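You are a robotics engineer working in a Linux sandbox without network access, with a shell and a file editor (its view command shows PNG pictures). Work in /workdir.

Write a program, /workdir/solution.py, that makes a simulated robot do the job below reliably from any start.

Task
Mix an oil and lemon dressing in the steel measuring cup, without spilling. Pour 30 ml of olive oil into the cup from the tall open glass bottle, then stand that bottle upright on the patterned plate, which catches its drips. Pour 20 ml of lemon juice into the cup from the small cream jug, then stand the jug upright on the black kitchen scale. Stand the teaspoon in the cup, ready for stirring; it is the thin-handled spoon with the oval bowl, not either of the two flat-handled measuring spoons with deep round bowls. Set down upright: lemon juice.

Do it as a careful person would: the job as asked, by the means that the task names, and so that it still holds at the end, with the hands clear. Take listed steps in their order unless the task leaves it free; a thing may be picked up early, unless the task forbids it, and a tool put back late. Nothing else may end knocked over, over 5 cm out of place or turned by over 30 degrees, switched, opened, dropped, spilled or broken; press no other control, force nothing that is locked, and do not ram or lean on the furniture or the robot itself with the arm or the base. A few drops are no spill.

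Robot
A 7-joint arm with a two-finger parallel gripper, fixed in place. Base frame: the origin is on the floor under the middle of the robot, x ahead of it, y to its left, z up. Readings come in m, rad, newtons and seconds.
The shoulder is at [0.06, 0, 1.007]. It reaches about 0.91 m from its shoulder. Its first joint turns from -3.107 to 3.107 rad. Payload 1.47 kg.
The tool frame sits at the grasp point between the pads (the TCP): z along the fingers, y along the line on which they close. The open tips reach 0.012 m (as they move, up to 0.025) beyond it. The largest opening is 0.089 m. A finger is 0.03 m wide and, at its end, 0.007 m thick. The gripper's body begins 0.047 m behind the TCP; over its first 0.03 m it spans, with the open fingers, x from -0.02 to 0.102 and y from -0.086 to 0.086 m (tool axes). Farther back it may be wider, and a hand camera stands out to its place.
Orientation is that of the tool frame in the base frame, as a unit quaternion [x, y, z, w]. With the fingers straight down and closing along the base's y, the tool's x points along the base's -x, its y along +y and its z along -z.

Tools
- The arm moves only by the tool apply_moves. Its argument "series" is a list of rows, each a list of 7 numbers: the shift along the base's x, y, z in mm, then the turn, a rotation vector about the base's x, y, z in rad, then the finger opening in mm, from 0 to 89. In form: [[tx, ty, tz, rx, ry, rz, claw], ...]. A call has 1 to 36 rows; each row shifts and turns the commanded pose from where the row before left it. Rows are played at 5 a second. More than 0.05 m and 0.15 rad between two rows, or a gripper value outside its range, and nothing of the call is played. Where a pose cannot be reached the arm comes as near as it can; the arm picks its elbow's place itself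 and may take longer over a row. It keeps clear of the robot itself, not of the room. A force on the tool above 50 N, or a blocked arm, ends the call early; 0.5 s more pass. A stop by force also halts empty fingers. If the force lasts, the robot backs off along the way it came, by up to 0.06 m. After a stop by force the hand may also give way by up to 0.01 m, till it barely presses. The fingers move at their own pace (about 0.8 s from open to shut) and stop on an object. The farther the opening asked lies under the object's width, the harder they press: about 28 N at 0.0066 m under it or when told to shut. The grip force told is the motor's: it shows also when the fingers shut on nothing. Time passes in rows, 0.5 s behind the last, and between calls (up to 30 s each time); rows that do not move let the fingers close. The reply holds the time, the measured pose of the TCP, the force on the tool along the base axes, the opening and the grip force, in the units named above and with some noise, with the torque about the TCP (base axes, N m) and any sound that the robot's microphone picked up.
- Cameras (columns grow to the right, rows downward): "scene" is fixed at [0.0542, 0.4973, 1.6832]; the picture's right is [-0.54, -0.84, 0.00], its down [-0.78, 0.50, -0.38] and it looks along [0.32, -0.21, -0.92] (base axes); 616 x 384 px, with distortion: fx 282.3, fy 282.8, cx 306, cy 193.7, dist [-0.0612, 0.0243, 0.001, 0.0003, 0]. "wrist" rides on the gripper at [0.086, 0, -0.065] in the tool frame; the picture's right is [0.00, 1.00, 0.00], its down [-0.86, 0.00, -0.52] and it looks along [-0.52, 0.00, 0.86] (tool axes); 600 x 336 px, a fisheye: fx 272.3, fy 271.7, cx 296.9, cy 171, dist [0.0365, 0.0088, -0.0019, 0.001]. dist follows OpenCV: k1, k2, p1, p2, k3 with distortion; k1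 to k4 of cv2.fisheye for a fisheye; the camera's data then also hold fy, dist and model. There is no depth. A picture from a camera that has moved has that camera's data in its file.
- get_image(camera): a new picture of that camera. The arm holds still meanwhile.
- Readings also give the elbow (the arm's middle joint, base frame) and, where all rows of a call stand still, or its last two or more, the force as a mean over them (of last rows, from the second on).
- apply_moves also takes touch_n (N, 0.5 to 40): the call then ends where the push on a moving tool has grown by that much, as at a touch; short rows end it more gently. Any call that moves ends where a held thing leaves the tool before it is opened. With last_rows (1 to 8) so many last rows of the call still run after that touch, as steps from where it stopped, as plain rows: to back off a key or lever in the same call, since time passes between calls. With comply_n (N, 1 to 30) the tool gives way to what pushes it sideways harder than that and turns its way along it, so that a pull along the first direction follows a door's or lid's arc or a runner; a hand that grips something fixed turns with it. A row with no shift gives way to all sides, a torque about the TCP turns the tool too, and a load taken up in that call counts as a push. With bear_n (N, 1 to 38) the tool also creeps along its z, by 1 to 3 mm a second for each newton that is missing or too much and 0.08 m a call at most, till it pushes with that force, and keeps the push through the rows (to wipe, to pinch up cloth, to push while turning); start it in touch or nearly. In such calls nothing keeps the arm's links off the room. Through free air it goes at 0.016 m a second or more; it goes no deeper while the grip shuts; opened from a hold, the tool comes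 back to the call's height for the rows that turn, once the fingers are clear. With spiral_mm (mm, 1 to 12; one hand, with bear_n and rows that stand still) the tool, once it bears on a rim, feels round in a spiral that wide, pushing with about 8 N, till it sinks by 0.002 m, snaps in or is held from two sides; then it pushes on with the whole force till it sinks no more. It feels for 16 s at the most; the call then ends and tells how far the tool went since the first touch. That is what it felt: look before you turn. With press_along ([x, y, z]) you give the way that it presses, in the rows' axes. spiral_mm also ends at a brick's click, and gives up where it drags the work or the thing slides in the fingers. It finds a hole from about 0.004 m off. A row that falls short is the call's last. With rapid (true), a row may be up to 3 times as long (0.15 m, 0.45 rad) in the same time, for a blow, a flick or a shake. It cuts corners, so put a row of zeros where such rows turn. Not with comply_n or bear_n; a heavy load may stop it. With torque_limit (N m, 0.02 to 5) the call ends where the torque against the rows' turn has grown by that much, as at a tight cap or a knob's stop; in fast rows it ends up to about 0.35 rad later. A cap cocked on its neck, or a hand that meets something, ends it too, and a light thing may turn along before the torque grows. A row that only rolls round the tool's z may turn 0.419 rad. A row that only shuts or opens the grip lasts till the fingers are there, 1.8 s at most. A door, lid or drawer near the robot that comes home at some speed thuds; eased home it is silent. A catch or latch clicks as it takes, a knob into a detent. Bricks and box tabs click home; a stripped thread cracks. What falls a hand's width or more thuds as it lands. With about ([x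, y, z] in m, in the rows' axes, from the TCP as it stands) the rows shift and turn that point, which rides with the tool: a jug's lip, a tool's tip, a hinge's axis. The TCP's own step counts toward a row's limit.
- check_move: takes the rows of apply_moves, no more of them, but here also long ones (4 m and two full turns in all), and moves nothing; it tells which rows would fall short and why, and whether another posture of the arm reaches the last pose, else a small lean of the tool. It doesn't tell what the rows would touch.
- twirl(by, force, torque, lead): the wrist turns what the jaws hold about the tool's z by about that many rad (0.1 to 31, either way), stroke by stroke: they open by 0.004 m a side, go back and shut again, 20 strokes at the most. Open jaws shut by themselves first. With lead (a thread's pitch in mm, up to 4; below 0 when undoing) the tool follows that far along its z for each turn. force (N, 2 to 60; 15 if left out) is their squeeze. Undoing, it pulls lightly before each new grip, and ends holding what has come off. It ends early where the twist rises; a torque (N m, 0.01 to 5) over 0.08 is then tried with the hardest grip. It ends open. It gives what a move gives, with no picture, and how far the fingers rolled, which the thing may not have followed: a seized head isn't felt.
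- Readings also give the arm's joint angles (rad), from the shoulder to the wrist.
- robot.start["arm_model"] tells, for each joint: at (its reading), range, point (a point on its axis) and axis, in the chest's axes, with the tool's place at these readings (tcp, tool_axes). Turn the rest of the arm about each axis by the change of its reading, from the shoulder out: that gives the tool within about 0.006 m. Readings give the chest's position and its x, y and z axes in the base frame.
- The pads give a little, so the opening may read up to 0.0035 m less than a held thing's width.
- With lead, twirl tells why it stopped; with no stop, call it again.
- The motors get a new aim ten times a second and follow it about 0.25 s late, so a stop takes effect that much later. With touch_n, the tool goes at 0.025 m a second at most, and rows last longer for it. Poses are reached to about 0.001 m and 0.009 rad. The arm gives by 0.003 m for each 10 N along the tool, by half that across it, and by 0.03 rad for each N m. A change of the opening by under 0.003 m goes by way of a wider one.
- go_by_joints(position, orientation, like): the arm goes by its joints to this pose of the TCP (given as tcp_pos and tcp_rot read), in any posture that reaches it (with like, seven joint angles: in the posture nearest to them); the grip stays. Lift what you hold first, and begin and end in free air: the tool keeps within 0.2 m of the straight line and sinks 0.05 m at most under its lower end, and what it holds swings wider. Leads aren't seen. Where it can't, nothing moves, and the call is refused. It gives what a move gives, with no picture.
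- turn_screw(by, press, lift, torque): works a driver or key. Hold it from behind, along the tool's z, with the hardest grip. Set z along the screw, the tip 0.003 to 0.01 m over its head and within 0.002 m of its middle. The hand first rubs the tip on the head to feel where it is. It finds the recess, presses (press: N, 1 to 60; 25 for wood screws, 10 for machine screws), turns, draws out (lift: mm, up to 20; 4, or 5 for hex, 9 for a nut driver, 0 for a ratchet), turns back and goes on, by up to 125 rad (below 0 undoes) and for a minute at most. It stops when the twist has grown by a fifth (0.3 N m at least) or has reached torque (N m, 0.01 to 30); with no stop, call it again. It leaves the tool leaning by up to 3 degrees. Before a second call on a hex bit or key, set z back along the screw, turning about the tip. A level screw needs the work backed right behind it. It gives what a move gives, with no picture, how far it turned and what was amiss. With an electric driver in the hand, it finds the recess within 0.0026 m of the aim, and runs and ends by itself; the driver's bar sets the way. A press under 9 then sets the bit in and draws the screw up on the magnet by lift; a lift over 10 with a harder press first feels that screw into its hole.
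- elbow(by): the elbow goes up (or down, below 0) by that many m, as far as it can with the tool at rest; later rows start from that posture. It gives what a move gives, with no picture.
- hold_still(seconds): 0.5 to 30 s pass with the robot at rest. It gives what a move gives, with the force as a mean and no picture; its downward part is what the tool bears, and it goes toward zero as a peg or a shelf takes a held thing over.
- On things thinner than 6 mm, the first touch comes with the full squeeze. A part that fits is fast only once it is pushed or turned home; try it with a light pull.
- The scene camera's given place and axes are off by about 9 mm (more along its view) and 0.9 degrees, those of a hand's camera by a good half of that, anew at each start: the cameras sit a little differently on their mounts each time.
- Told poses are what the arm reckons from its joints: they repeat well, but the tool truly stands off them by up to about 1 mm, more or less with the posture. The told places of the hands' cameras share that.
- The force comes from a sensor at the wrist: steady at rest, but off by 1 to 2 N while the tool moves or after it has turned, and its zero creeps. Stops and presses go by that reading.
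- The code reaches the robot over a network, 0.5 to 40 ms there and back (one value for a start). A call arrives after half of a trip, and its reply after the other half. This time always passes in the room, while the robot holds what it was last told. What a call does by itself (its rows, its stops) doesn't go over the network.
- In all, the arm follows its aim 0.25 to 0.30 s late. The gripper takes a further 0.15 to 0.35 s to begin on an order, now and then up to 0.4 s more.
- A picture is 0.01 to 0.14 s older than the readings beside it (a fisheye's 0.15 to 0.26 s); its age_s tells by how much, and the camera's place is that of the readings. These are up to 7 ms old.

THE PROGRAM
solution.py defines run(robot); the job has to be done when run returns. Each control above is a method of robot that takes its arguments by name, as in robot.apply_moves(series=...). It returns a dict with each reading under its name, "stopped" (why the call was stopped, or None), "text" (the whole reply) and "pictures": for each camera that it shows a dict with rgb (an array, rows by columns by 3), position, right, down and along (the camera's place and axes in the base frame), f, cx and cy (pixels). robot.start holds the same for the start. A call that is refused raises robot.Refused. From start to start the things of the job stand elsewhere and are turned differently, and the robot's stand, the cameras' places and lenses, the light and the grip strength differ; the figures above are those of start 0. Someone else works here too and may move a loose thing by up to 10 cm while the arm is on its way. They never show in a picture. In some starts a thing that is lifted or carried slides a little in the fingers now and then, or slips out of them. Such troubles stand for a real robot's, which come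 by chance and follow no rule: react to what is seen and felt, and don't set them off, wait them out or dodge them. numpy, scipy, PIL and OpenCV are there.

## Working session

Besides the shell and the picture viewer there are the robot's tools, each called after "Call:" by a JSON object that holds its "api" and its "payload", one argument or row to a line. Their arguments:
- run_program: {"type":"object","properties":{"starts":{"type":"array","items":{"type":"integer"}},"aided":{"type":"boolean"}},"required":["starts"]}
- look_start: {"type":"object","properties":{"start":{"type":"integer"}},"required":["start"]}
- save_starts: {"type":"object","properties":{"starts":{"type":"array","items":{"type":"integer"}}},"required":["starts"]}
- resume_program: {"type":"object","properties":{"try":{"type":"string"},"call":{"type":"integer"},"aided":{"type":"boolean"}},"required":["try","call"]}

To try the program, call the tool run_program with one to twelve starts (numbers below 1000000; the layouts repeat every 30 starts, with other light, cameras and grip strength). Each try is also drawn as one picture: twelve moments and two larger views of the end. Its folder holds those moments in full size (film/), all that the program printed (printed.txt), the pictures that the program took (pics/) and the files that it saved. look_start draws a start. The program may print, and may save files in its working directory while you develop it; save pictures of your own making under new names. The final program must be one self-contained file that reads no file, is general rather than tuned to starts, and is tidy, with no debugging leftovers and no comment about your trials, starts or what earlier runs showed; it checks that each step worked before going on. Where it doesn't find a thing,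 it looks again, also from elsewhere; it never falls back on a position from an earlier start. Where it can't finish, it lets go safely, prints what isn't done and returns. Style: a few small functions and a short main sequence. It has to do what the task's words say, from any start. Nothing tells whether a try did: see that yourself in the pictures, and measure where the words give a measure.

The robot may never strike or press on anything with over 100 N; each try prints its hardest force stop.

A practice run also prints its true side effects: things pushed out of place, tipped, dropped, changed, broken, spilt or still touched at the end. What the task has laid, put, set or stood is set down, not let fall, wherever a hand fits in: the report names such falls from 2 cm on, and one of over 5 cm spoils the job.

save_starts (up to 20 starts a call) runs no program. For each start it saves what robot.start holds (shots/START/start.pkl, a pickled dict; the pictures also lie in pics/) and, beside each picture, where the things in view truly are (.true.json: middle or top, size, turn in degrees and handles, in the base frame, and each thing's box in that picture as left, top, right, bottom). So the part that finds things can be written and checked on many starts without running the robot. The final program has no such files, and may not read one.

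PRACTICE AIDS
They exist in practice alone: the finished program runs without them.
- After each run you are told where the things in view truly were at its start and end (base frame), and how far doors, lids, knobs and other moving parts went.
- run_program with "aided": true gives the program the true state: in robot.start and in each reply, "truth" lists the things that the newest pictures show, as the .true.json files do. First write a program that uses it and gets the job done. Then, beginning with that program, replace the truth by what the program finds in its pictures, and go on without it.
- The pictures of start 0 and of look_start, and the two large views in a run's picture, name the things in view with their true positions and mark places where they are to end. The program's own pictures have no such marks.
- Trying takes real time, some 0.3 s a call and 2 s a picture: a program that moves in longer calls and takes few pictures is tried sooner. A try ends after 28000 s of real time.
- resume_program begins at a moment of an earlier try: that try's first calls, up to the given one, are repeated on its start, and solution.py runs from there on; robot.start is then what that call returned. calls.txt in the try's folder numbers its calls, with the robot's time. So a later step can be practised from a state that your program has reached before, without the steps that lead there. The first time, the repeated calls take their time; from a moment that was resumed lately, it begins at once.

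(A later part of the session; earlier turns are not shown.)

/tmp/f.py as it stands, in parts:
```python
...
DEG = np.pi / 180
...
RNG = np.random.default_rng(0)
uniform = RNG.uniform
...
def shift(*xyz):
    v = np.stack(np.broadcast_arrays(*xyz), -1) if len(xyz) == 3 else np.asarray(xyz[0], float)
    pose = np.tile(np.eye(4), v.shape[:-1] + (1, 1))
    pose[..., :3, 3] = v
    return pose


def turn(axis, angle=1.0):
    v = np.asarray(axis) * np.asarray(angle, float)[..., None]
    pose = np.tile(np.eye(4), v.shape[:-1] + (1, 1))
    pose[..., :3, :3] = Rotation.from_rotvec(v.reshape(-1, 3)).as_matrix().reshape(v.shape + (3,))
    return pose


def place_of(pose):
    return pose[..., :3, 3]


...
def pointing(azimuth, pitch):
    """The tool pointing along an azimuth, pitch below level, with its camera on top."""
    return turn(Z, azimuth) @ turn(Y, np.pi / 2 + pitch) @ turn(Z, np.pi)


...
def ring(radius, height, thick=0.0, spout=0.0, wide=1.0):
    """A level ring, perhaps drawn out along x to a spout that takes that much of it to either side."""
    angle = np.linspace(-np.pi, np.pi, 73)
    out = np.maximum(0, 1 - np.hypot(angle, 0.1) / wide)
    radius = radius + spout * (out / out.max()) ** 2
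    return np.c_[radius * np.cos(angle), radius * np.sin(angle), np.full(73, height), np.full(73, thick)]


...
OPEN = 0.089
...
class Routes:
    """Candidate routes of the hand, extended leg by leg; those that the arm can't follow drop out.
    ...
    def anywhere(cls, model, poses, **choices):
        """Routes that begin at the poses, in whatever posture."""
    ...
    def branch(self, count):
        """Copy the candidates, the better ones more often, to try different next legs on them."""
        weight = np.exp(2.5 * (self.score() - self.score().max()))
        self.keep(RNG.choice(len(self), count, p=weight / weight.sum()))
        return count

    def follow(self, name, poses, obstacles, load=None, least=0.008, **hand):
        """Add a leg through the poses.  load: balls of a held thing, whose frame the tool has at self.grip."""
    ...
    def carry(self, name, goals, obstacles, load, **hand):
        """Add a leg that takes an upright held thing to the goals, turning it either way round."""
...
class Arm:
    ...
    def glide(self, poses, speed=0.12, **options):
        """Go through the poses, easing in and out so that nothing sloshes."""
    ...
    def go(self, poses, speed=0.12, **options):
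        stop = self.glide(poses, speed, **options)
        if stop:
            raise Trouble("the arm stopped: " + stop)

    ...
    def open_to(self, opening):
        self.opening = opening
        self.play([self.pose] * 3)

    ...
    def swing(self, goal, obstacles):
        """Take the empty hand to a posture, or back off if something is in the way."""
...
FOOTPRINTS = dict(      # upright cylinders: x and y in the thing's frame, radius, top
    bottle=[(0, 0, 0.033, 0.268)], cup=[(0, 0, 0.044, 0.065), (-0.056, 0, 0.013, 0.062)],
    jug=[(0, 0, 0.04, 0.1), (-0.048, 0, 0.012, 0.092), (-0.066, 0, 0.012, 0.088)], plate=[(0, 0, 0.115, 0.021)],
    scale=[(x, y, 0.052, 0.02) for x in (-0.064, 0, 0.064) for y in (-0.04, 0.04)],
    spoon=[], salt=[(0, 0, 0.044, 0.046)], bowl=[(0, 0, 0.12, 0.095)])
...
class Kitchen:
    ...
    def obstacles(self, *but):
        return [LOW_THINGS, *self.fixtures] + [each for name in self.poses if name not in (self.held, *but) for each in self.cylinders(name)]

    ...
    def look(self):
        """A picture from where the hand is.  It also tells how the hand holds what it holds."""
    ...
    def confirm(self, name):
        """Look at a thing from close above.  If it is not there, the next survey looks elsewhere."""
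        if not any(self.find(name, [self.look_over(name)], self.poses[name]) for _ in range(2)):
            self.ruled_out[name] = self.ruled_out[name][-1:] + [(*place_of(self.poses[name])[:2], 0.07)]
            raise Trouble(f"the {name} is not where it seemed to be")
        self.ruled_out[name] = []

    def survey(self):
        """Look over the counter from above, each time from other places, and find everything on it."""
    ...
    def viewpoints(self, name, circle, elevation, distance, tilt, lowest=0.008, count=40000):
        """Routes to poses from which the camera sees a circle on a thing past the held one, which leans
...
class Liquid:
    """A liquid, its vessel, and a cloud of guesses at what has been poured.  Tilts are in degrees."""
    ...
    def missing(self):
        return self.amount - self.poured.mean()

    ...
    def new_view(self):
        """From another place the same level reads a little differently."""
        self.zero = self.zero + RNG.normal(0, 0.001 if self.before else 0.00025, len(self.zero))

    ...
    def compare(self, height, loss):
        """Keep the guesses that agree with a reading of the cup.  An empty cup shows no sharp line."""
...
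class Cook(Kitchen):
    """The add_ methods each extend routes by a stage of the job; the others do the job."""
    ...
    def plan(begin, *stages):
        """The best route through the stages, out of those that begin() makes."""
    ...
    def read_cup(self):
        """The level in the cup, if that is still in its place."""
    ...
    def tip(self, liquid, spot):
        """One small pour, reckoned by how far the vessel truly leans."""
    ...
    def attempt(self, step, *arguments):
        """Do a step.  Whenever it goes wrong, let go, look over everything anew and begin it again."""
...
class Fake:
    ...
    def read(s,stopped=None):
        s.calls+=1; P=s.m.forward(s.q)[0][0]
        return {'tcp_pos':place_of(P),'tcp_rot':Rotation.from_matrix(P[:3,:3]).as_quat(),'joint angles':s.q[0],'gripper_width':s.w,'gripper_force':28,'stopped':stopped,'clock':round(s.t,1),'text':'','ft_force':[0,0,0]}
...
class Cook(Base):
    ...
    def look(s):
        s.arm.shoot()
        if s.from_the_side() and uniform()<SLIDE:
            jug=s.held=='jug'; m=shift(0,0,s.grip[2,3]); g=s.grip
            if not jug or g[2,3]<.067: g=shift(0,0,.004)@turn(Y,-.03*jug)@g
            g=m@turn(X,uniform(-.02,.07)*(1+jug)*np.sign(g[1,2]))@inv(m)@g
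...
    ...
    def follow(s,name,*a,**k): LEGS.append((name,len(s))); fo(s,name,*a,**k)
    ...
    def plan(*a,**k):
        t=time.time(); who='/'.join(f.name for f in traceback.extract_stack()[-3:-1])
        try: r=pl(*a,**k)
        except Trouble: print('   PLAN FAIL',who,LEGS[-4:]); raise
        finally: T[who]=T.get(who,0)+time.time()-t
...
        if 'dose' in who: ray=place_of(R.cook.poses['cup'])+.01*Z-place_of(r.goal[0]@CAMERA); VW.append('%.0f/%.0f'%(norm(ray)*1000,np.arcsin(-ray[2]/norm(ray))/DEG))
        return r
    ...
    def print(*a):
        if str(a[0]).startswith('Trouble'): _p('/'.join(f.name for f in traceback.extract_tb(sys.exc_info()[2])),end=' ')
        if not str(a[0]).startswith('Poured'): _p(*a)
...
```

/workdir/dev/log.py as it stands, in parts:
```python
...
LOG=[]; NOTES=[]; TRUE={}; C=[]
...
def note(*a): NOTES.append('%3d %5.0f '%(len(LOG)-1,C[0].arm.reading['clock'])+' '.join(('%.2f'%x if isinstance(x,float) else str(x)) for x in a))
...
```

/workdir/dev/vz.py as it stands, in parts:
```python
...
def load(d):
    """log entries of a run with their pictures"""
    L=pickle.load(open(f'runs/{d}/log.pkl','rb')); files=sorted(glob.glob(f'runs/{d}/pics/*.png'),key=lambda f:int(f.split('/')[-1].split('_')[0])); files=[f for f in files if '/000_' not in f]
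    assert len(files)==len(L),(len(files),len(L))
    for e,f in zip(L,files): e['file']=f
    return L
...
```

View /workdir/v/s.png

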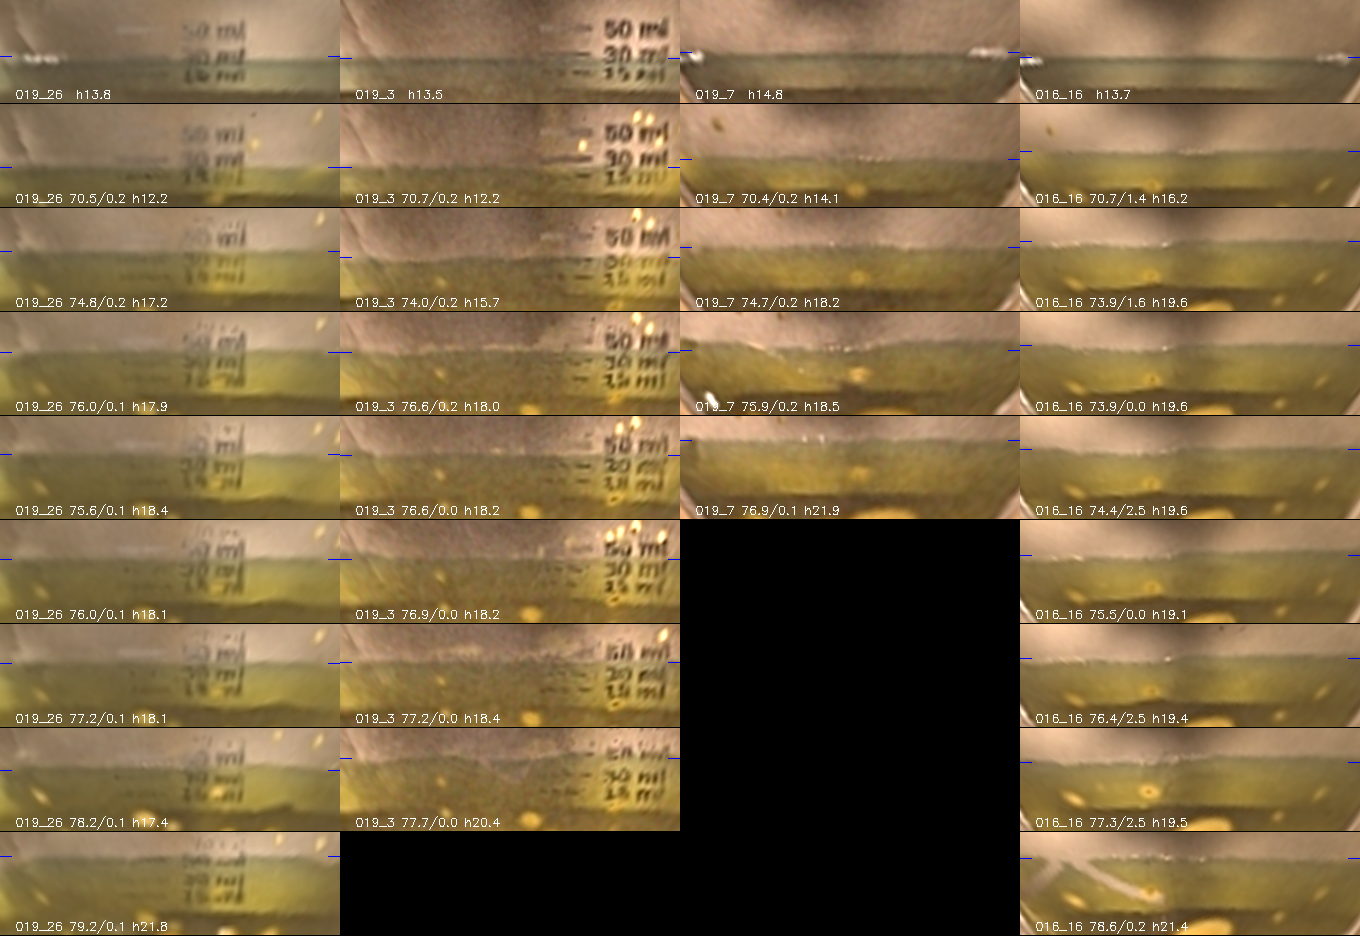

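```bash
cd /workdir && cat dev/e4.py | head -90; cat dev/weigh.py; cat dev/fake.py; cat mk.sh; grep -n "hold jug\|pour 7" runs/016_start16/notes.txt | cut -c1-100
```

```text
def run(robot):
    arm=Arm(robot); W=world(robot.start['truth']); m=arm.model
    arm.go([shift(0,0,0.08)@arm.pose])
    try:
      r=move_cup(m,W); arm.grip(0.03); arm.swing(r.first[0],obst(W)); arm.go(r.approach[0]); print('grip',arm.grip(0.0))
      arm.go(r.lift[0]); arm.go(r.go[0]); arm.glide([shift(0,0,0.008)@r.lower[0,0]]); print(arm.glide([shift(0,0,-0.01)@r.lower[0,0]],0.01,touch_n=3))
      arm.grip(0.03); arm.go([r.lower[0,1]]); arm.grip(0.089); W['cup']=r.down[0]
      s=shot(arm,'scene','cupmoved'); t=[t for t in s['truth'] if 'measuring cup' in t['name']]; print(t,place_of(W['cup']))
      if t: W['cup']=shift(*t[0]['centre'][:2],0.918)@turn(Z,t[0]['yaw']*DEG)@shift(0.015,0,0); print(place_of(W['cup']))
      for kind,dest,op,angles,load,safe in (('bottle',W['plate']@shift(0,0,0.008),0.064,(84,85,85.5,86,86.5,87) if W['scale'][1,3]>-0.2 else (84,85,85,85,86,86),BOT,66),):
        r=plan(m,W,kind,dest)
        arm.swing(r.first[0],obst(W)); shot(arm,tag='pre')
        arm.go(r.approach[0]); print('grip',arm.grip(0.0))
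        arm.go(r.lift[0]); shot(arm,tag='lifted')
        arm.go(r.go[0]); arm.go(r.tilt[0,:3 if kind=='bottle' else 1])
        home=tilted(kind,r.spot[0],safe-4)@r.grip[0]; arm.go([home]); c=place_of(W['cup'])+Z*0.04
        a=(m,arm.joints(),r.grip[0]); b=(obst(W,kind),load,op,safe)
        looks={}
        for name,args in (('side',(c,0.042,(54,62),(0.11,0.22))),('top',(c,0.042,(76,90),(0.11,0.22))),('disp',(place_of(W['scale']@shift(-0.092,0,0.016)),0.02,(55,90),(0.14,0.28)))):
            try: looks[name]=view(*a,*args,*b)
            except Trouble: print('no view',name)
        def inspect(tag):
            for name,p in looks.items():
                arm.go([p]); shot(arm,tag=f'{name}{tag}'); arm.go([home])
        inspect(0)
        for a in angles:
            arm.go([tilted(kind,r.spot[0],t)@r.grip[0] for t in (a-8,a-4)]); arm.go([tilted(kind,r.spot[0],a)@r.grip[0]],0.02)
            t0=arm.reading['clock']; arm.reading=robot.hold_still(seconds=1.0)
            print(a,t0,arm.reading['clock'],arm.reading['ft_force'],arm.reading['wrist_torque'],np.arccos((arm.measured()@np.linalg.inv(r.grip[0]))[2,2])/DEG,[k for k in arm.reading if 'sound' in k or 'heard' in k])
            if kind=='jug': shot(arm,tag=f'pour{a}')
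            arm.go([tilted(kind,r.spot[0],t)@r.grip[0] for t in (a-4,a-8)]+[home]); inspect(a)
        arm.go(r.untilt[0,-3 if kind=='bottle' else -2:]); shot(arm,tag='upright')
        arm.go(r.go2[0]); arm.glide([shift(0,0,0.012)@r.lower[0,0]]); print(arm.glide([shift(0,0,-0.01)@r.lower[0,0]],0.01,touch_n=3))
        arm.grip(0.089); arm.go([r.lower[0,1]]); shot(arm,tag='placed'); W[kind]=r.down[0]
    finally: save(robot)
sd0=Cook.set_down
def set_down(c,name,stand):
    if name=='bottle' and c.held: sd0(c,name,'scale'); display(c)
    sd0(c,name,stand)
    if name=='jug': display(c)
Cook.set_down=set_down
p0=Cook.pour
def pour(c,liquid,stand):
    if liquid.vessel=='bottle' and not hasattr(c,'weighed') and abs(heading(c.poses['scale'][:3,0]))<.2: c.weighed=1; sd0(c,'bottle','scale'); display(c)
    p0(c,liquid,'scale')
Cook.pour=pour

# kinematic stand-in for the robot with stubbed perception: python3 /tmp/f.py START...
import json,sys,pickle,traceback
np.set_printoptions(precision=3, suppress=True, linewidth=170)
class Fake:
    class Refused(Exception): pass
    def __init__(s,S):
        s.start=pickle.load(open(f'shots/{S}/start.pkl','rb')); s.m=ArmModel(s.start); s.q=np.array([s.start['joint angles']]); s.pose=s.m.forward(s.q)[0][0]; s.t=0; s.w=0.089; s.calls=0; s.pics=0
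        s.true={**pickle.load(open('dev/found_0.pkl','rb')),**pickle.load(open('dev/found_1.pkl','rb'))}[int(S)%30]; s.V=dict(bottle=0,jug=0); s.N=dict(bottle=0,jug=0); s.flow=dict(bottle=(RNG.normal(83.85,.2),3.5,25),jug=(RNG.normal(68.3,.7),.4,3.3))
    def read(s,stopped=None):
        s.calls+=1; P=s.m.forward(s.q)[0][0]
        return {'tcp_pos':place_of(P),'tcp_rot':Rotation.from_matrix(P[:3,:3]).as_quat(),'joint angles':s.q[0],'gripper_width':s.w,'gripper_force':28,'stopped':stopped,'clock':round(s.t,1),'text':'','ft_force':[0,0,0]}
    def apply_moves(s,series,touch_n=None):
        assert 1<=len(series)<=36; c=s.cook; stop=None
        for r in series:
            r=np.array(r); assert norm(r[:3])<=50 and norm(r[3:6])<=0.15,r
            s.pose=moved(s.pose,r[:3]/1000,r[3:6]); s.q,e=s.m.reach(s.q,s.pose[None],3); s.t+=0.2
            if touch_n==3 and c.held and traceback.extract_stack()[-4].name=='let_down' and (s.pose@inv(c.grip))[2,3]-FOOT*norm((s.pose@inv(c.grip))[:2,2])<s.restz: stop='touch'; break
        s.w=r[6]/1000
        if s.w==0: s.w=WIDTHS[c.held or min(WIDTHS,key=lambda n:norm((place_of(c.poses[n])-place_of(s.pose@inv(c.grip)))))]
        s.t+=0.5
        return s.read(stop)
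    def go_by_joints(s,position,orientation,like):
        s.t+=0.5+np.abs(s.q-like).max()/0.7; s.q=np.array([like]); s.pose=s.m.forward(s.q)[0][0]; return s.read()
    def sleep(s,t):
        s.t+=t; c=s.cook; n=c.held
        if traceback.extract_stack()[-2].name!='tip': return
        tilt=np.arccos((s.pose@inv(c.grip))[2,2])/DEG; on,tau,dr=s.flow[n]
        s.V[n]+=max(0,(tilt-on-RNG.normal(0,2.5/dr if n=='bottle' else .5))*dr-s.V[n])*(1-np.exp(-(t+.45)/tau)); s.N[n]+=1
    def get_image(s,camera): s.pics+=1; return {'pictures':{camera:None}}
Base=Cook; import os; SLIDE=float(os.environ.get('SLIDE',0))
class Cook(Base):
    def __init__(s,r): super().__init__(r); r.cook=s; s.r=r; s.mount=np.eye(4); global R; R=r
    def look(s):
        s.arm.shoot()
        if s.from_the_side() and uniform()<SLIDE:
            jug=s.held=='jug'; m=shift(0,0,s.grip[2,3]); g=s.grip
            if not jug or g[2,3]<.067: g=shift(0,0,.004)@turn(Y,-.03*jug)@g
            g=m@turn(X,uniform(-.02,.07)*(1+jug)*np.sign(g[1,2]))@inv(m)@g
            if abs(gap(s.entry,g)[1][0])<(.4 if jug else .22): s.grip=g; s.slides+=1
            s.firm=s.grip[2,3]-s.entry[2,3]<.035
    def release(s,rest):
        P=s.held_pose(); piv=(s.grip-s.entry)[2,2]/DEG
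        if piv>3: print('    release',s.held,'pivot %.0f lean %.0f'%(piv,norm(P[:2,2])/DEG))
        super().release(rest)
    def note_hold(s,name): s.held,s.firm,s.slides,s.span=name,True,0,s.arm.width()
    def identify(s,v,f):
        if not s.poses: s.poses=dict(s.r.true)
        else: print('   RESURVEY')
    def find(s,name,pictures,o=None): s.poses[name]=shift(*RNG.normal(0,.0015,2),0)@s.poses[name]; return True
    def let_down(s,level): s.r.restz=level; return super().let_down(level)
    def turn_jug(s,*a): print('   TURN'); super().turn_jug(*a)
def read_level(p,c):
    o,j=R.V['bottle'],R.V['jug']; return depth(o+j)+.00222-.001*(j>.3)+RNG.normal(0,.0002),(.1*(o>2),0,.15*(j>.3))
CLOSE_UPS['cup'].settle=lambda p,c,*a,**k:(c,.7); CLOSE_UPS['spoon'].pick=lambda *a:(None,.7)
if __name__=='__main__':
    pl=Base.plan; LEGS=[]; fo=Routes.follow
    def follow(s,name,*a,**k): LEGS.append((name,len(s))); fo(s,name,*a,**k)
    Routes.follow=follow
    def plan(*a,**k):
        t=time.time(); who='/'.join(f.name for f in traceback.extract_stack()[-3:-1])
        try: r=pl(*a,**k)
        except Trouble: print('   PLAN FAIL',who,LEGS[-4:]); raise
        finally: T[who]=T.get(who,0)+time.time()-t
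        if hasattr(r,'entry') and r.score()[0]<-1.5: print('   ',who,'free %.2f cost %.2f'%(r.freedom[0],r.cost[0]))
        if 'dose' in who: ray=place_of(R.cook.poses['cup'])+.01*Z-place_of(r.goal[0]@CAMERA); VW.append('%.0f/%.0f'%(norm(ray)*1000,np.arcsin(-ray[2]/norm(ray))/DEG))
        return r
    Cook.plan=staticmethod(plan); _p=print
    def print(*a):
        if str(a[0]).startswith('Trouble'): _p('/'.join(f.name for f in traceback.extract_tb(sys.exc_info()[2])),end=' ')
        if not str(a[0]).startswith('Poured'): _p(*a)
    for S in sys.argv[1:]:
        f=Fake(S); time.sleep=f.sleep; t=time.time(); T={}; VW=[]; run(f); print('END',S,'robot %.0f s, %d calls, %d pics, cpu %.0f'%(f.t,f.calls,f.pics,time.time()-t),'%.1f %.1f'%tuple(f.V.values()),*f.N.values(),*VW); sys.stdout.flush()
    print({k:round(v,1) for k,v in T.items()})
cat src/a_geom.py src/b_see.py src/b_things.py src/c_plan.py src/d_arm.py src/e_kitchen.py src/e_liquid.py src/f_task.py "$@"
38: 46   346 pour 70.73 1.35s h 16.20 tint 0.17 -> 8.3+-1.4 onset 67.88+-0.57 tau 1.2
39: 48   362 pour 73.90 1.60s h 19.60 tint 0.19 -> 18.3+-1.5 onset 68.04+-0.55 tau 1.2
40: 49   364 hold jug 0.73 firm dz 6 [-3.5 -5.9  2.9] w 70.8
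41: 50   377 pour 73.86 0.00s h 19.60 tint 0.19 -> 18.4+-1.4 onset 68.99+-1.11 tau 1.2
42: 52   390 hold jug 0.67 firm dz 9 [-7.  -7.8  3.5] w 69.9
43: 52   394 pour 74.37 2.45s h 19.60 tint 0.17 -> 18.5+-1.4 onset 69.62+-1.10 tau 1.2
44: 54   408 pour 75.48 0.00s h 19.10 tint 0.20 -> 18.1+-1.4 onset 71.21+-1.40 tau 1.2
45: 56   422 hold jug 0.67 firm dz 10 [-9.7 -7.8  4.6] w 69.6
46: 56   425 pour 76.37 2.45s h 19.40 tint 0.21 -> 18.0+-1.4 onset 72.11+-1.34 tau 1.2
47: 58   442 pour 77.33 2.45s h 19.50 tint 0.22 -> 17.9+-1.4 onset 73.38+-1.61 tau 1.2
48: 60   457 pour 78.64 0.15s h 21.40 tint 0.18 -> 22.3+-1.9 onset 71.66+-0.73 tau 1.1
49: 61   466 hold jug 0.68 firm dz 9 [-16.5  -6.1   6.5] w 69.3
```

```bash
cd /workdir && grep -n -A16 "def move_cup" dev/*.py | cut -c1-260; python3 - <<'E'
import pickle,numpy as np
F={**pickle.load(open('dev/found_0.pkl','rb')),**pickle.load(open('dev/found_1.pkl','rb'))}
for k in sorted(F):
    W=F[k]; S=np.array([.06,0]); print(k,' '.join('%s %.2f/%4.0f'%(n,np.linalg.norm(W[n][:2,3]-S),np.degrees(np.arctan2(*(W[n][:2,3]-S)[::-1]))) for n in ('scale','cup','jug','bottle','plate')))
E
```

```text
dev/common.py:107:def move_cup(model,W,N=3000):
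dev/common.py-108-    grip=turn(Z,U(-2,2,N)+np.pi*0)@shift(0.0385,0,0.052)@turn(Y,13*DEG)@turn(Z,RNG.choice([-1,1],N)*np.pi/2)@pointing(0,U(65,115,N)*DEG)
dev/common.py-109-    grip=grip[np.abs(wrapped(heading(place_of(grip))))>0.7]
dev/common.py-110-    r=Routes.anywhere(model,W['cup']@grip@shift(0,0,-0.08),grip=grip)
dev/common.py-111-    ob=obst(W,'cup'); me=[o for o in obst(W) if o not in ob]; CUP=np.array([(0,0,0.04,0.045)])
dev/common.py-112-    r.follow('at',[r.pose],obst(W),opening=0.03); r.follow('approach',[W['cup']@r.grip],ob,touching=me,opening=0.03)
dev/common.py-113-    r.follow('lift',[shift(0,0,0.1)@r.pose],ob,opening=0.01); n=r.branch(1500)
dev/common.py-114-    r.down=W['scale']@shift(0,0,0.018)@turn(Z,U(-np.pi,np.pi,n)); r.cost=r.cost+0.5*np.maximum(0,(r.down[:,:3,0]@W['scale'][:3,0]))
dev/common.py-115-    carry(r,'go',shift(0,0,0.06)@r.down,ob,CUP,opening=0.01)
dev/common.py-116-    r.follow('lower',[r.down@r.grip,r.down@r.grip@shift(0,0,-0.08)],ob,opening=0.03); r.best(); print('cup',r.room,r.freedom)
dev/common.py-117-    return r
0 scale 0.77/  48 cup 0.34/  29 jug 0.55/  91 bottle 0.39/  13 plate 0.72/  69
1 scale 0.67/   0 cup 0.33/ -32 jug 0.27/  14 bottle 0.42/ -51 plate 0.56/  29
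2 scale 0.75/   8 cup 0.34/ -14 jug 0.38/  44 bottle 0.45/ -55 plate 0.70/  31
3 scale 0.82/  52 cup 0.35/  65 jug 0.61/  94 bottle 0.27/  24 plate 0.68/  73
4 scale 0.76/  48 cup 0.35/  31 jug 0.41/  77 bottle 0.47/  17 plate 0.71/  68
5 scale 0.82/  50 cup 0.36/  50 jug 0.39/  92 bottle 0.45/  15 plate 0.61/  69
6 scale 0.79/   2 cup 0.40/ -22 jug 0.43/  23 bottle 0.52/ -43 plate 0.75/  25
7 scale 0.82/ -52 cup 0.39/ -80 jug 0.39/ -19 bottle 0.60/ -92 plate 0.62/ -33
8 scale 0.82/  51 cup 0.29/  44 jug 0.48/  93 bottle 0.56/   8 plate 0.72/  72
9 scale 0.81/  52 cup 0.32/  21 jug 0.43/  92 bottle 0.47/  -1 plate 0.65/  74
10 scale 0.82/ -10 cup 0.38/ -49 jug 0.40/  -0 bottle 0.67/ -61 plate 0.61/  14
11 scale 0.77/  48 cup 0.31/  22 jug 0.57/  94 bottle 0.45/   3 plate 0.67/  71
12 scale 0.80/  -6 cup 0.42/ -17 jug 0.37/  16 bottle 0.39/ -43 plate 0.70/  16
13 scale 0.80/   0 cup 0.42/ -33 jug 0.53/  46 bottle 0.50/ -61 plate 0.73/  23
14 scale 0.75/  48 cup 0.32/  61 jug 0.43/  85 bottle 0.35/   6 plate 0.65/  71
15 scale 0.81/   1 cup 0.49/ -28 jug 0.39/  48 bottle 0.37/ -37 plate 0.75/  30
16 scale 0.82/ -13 cup 0.42/ -50 jug 0.35/ -16 bottle 0.68/ -65 plate 0.64/   9
17 scale 0.77/ -51 cup 0.31/ -81 jug 0.38/ -21 bottle 0.54/ -91 plate 0.58/ -30
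18 scale 0.86/   3 cup 0.31/  18 jug 0.46/  54 bottle 0.40/ -21 plate 0.63/  24
19 scale 0.87/  -0 cup 0.33/  21 jug 0.46/  23 bottle 0.50/ -36 plate 0.72/  21
20 scale 0.82/  55 cup 0.32/  42 jug 0.48/  77 bottle 0.47/   9 plate 0.86/  77
21 scale 0.81/  -3 cup 0.34/ -14 jug 0.46/  35 bottle 0.40/ -32 plate 0.62/  16
22 scale 0.75/  48 cup 0.33/  47 jug 0.49/  93 bottle 0.49/  15 plate 0.62/  72
23 scale 0.75/  49 cup 0.43/  17 jug 0.43/  90 bottle 0.48/  -6 plate 0.61/  71
24 scale 0.81/  40 cup 0.26/  41 jug 0.45/  82 bottle 0.50/  14 plate 0.65/  68
25 scale 0.68/ -48 cup 0.31/ -72 jug 0.41/   1 bottle 0.36/ -97 plate 0.56/ -23
26 scale 0.72/   0 cup 0.38/ -30 jug 0.44/  54 bottle 0.54/ -57 plate 0.55/  24
27 scale 0.70/  -0 cup 0.30/ -20 jug 0.41/  53 bottle 0.45/ -34 plate 0.58/  23
29 scale 0.82/  45 cup 0.37/   6 jug 0.35/  69 bottle 0.65/  -7 plate 0.69/  68
```

```bash
cd /workdir && cat > dev/e8.py <<'E'

# experiment: cup on the scale, weigh every pour
def move_cup(c,N=4000):
    arm=c.arm; c.confirm('cup'); c.confirm('scale'); CUP=np.array([(0,0,0.04,0.045)])
    def begin():
        grip=turn(Z,RNG.choice([-1,1],N)*uniform(.8,2.2,N))@shift(0.0385,0,0.052)@turn(Y,13*DEG)@turn(Z,RNG.choice([-1,1],N)*np.pi/2)@pointing(0,uniform(65,115,N)*DEG)
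        return Routes.anywhere(arm.model,c.poses['cup']@grip@shift(0,0,-0.08),grip=grip)
    def stage(r):
        ob=c.obstacles('cup'); r.follow('at',[r.pose],c.obstacles(),opening=0.03); r.follow('approach',[c.poses['cup']@r.grip],ob,touching=c.obstacles(),opening=0.03)
        r.follow('lift',[shift(0,0,0.1)@r.pose],ob,opening=0.01); n=r.branch(1500)
        r.down=c.poses['scale']@shift(0,0,0.018)@turn(Z,uniform(-np.pi,np.pi,n)); r.cost=r.cost+np.abs(r.down[:,:3,0]@c.poses['scale'][:3,0])
        r.carry('go',shift(0,0,0.06)@r.down,ob,CUP,opening=0.01); r.follow('lower',[r.down@r.grip,r.down@r.grip@shift(0,0,-0.08)],ob,opening=0.03,least=-.01)
    r=c.plan(begin,stage); arm.swing(r.first[0],c.obstacles()); arm.open_to(.03); arm.go(r.approach[0],.05); arm.open_to(0); arm.go(r.lift[0]); arm.go(r.go[0])
    arm.glide([shift(0,0,0.008)@r.lower[0,0]],.05); arm.glide([shift(0,0,-0.01)@r.lower[0,0]],0.01,touch_n=3)
    arm.open_to(.03); arm.go([r.lower[0,1]]); arm.open_to(OPEN); c.poses['cup']=r.down[0]; c.confirm('cup')
def dose(c,liquid,spot):
    arm,poised=c.arm,c.arm.pose; jug=liquid.vessel=='jug'; mode=MODE[0]
    via,view=c.plan(lambda:c.viewpoints('cup',ring(42,64),(47,58),(0.11,0.25),liquid.poised+4,0.014)).look[0]
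    c.poses['display']=c.poses['scale']@shift(-0.085,0,-.012); FOOTPRINTS['display']=[]
    try: dv=list(c.plan(lambda:c.viewpoints('display',ring(14,30),(40,90),(0.11,0.28),liquid.poised+4,0.014)).look[0])
    except NoWay: dv=None; note('no display view')
    del c.poses['display']
    def level():
        arm.go([via,view]); r=c.read_cup()
        if r: liquid.compare(*r)
        arm.go([via,poised])
    def weigh():
        if dv: arm.go(dv); c.look(); arm.go([dv[0],poised])
    liquid.new_view(); level(); weigh()
    series=[None,[(a,2.) for a in (68,69,70,71,72,73,74,75,76,77)],[(a,.05) for a in (70,71,72,73,74,75,76,77,78)],[(70,.6),(73,.6),(73,3),(73.5,.6),(74,.6),(74.5,.6),(75,.6),(75.5,.6),(76.5,.6)]][mode*jug]
    for k in range(12):
        sp=shift((place_of(c.poses['cup'])-place_of(spot))*(1,1,0))@spot
        if series:
            if k==len(series): break
            liquid.next_tilt=lambda:series[k][0]; liquid.next_stay=lambda d:series[k][1]
        elif liquid.missing()<(-3 if jug else 1.2): break
        elif jug and liquid.missing()<1.2: liquid.amount+=4; liquid.extra=getattr(liquid,'extra',0)+1
        if getattr(liquid,'extra',0)>1: break
        c.tip(liquid,sp); arm.go([poised]); level(); weigh()
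        if jug: arm.go([via,view]); r=c.read_cup(); r and note('again h',float(r[0]*1000)); r and 'LOG' in globals() and LOG[-1].update(again=r,cup=c.poses['cup']); arm.go([via,poised])
    return True
Cook.dose=dose; MODE=[0]
if 'note' not in globals(): note=lambda *a:None
def run0(robot):
    c=Cook(robot); c.survey(); MODE[0]=int(RNG.integers(1)+1000*sum(robot.start['tcp_pos'])+10*robot.start['pictures']['wrist']['f'])%4; print('mode',MODE)
    oil = Liquid("bottle", amount=30, before=0, lip=(0.015, 0, 0.268), tall=0.27, poised=62, onset=83.85, doubt=0.25, steepest=89,
                 drain=25, slowness=3.5, most=18, absorbs=0, faint=2, jump=0)
    juice = Liquid("jug", amount=20, before=30, lip=(0.033, 0, 0.1), tall=0.085, poised=45, onset=68.2, doubt=0.9, steepest=82,
                   drain=3.3, slowness=0.5, most=12, absorbs=2, faint=0.7, jump=-0.001)
    try: move_cup(c)
    except Trouble as t: return print('cup not moved',t)
    for step in ((c.pour,oil,'plate'),(c.set_down,'bottle','plate'),(c.pour,juice,'jug')):
        if not c.attempt(*step): return print('failed',step[0].__name__)
if 'LOG' not in globals(): run=run0
E
sed '/^if __name__/,$d' dev/fake.py > /tmp/fa.py; sed -n '/^if __name__/,$p' dev/fake.py > /tmp/fb.py
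sh mk.sh dev/e8.py /tmp/fa.py /tmp/fb.py > /tmp/f.py
(OMP_NUM_THREADS=1 timeout 560 python3 /tmp/f.py 1 2 25 26 27 > /tmp/o1 2>&1 &  OMP_NUM_THREADS=1 timeout 560 python3 /tmp/f.py 22 23 14 4 0 >/tmp/o2 2>&1; wait); cut -c1-170 /tmp/o1 /tmp/o2 | head -90
```

```text
mode [1]
attempt/pour/go Trouble: the arm stopped: fell short.
   RESURVEY
END 1 robot 676 s, 333 calls, 124 pics, cpu 48 29.2 28.3 3 17 256/53 176/56 216/60 182/57 219/61 197/52
mode [3]
END 2 robot 416 s, 210 calls, 76 pics, cpu 30 29.2 26.1 3 9 227/56 182/42 211/56 204/45
mode [2]
    pick_up/take free 0.24 cost 3.02
   TURN
END 25 robot 443 s, 223 calls, 85 pics, cpu 38 29.2 26.6 4 9 265/57 193/47 228/55 215/46
mode [2]
    pick_up/take free 0.26 cost 2.47
END 26 robot 394 s, 199 calls, 76 pics, cpu 30 29.7 30.6 3 9 246/58 187/53 212/58 216/40
mode [3]
    pick_up/take free 0.23 cost 2.94
   TURN
    turn_jug/turn_jug free 0.56 cost 2.56
END 27 robot 439 s, 217 calls, 82 pics, cpu 38 28.8 27.9 3 9 234/53 168/51 214/60 212/44
{'run0/move_cup': 1.7, 'pick_up/take': 8.2, 'take/line_up': 5.6, 'pour/find_again': 6.5, 'attempt/pour': 4.5, 'pour/dose': 1.1, 'set_down/find_again': 2.0, 'set_down/put'
mode [1]
END 22 robot 463 s, 227 calls, 83 pics, cpu 31 29.5 28.9 4 10 250/57 197/44 225/55 192/46
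mode [2]
    pick_up/take free 0.30 cost 3.44
   TURN
END 23 robot 459 s, 230 calls, 85 pics, cpu 38 29.1 35.8 4 9 259/53 178/47 231/55 227/49
mode [2]
END 14 robot 409 s, 204 calls, 76 pics, cpu 29 29.4 34.5 3 9 244/53 181/52 213/59 210/47
mode [0]
   PLAN FAIL pick_up/take [('leave', 323), ('before', 805), ('before', 842), ('before', 825)]
   TURN
END 4 robot 338 s, 168 calls, 65 pics, cpu 33 29.6 21.5 4 4 239/57 174/44 233/58 222/50
mode [0]
   PLAN FAIL run0/move_cup [('at', 2590), ('approach', 1394), ('lift', 97), ('go', 1500)]
cup not moved the arm has no clear way
END 0 robot 27 s, 19 calls, 11 pics, cpu 5 0.0 0.0 0 0
{'run0/move_cup': 4.6}
```

```bash
cd /workdir && sed -i 's/if not c.attempt(\*step): return/if not c.attempt(*step): return/; s/^def run0(robot):/def run0(robot):/' dev/e8.py && sh mk.sh dev/log.py dev/e8.py > solution.py && python3 - <<'E'
import pickle
for S in (1,2,4,14,22,23,25,26,27,31,32,34):
    s=pickle.load(open(f'shots/{S}/start.pkl','rb')); print(S,int(1000*sum(s['tcp_pos'])+10*s['pictures']['wrist']['f'])%4,end='; ')
import ast; ast.parse(open('solution.py').read())
E
```

```text
1 1; 2 3; 4 0; 14 2; 22 1; 23 2; 25 2; 26 2; 27 3; 31 2; 32 2; 34 0; 
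```

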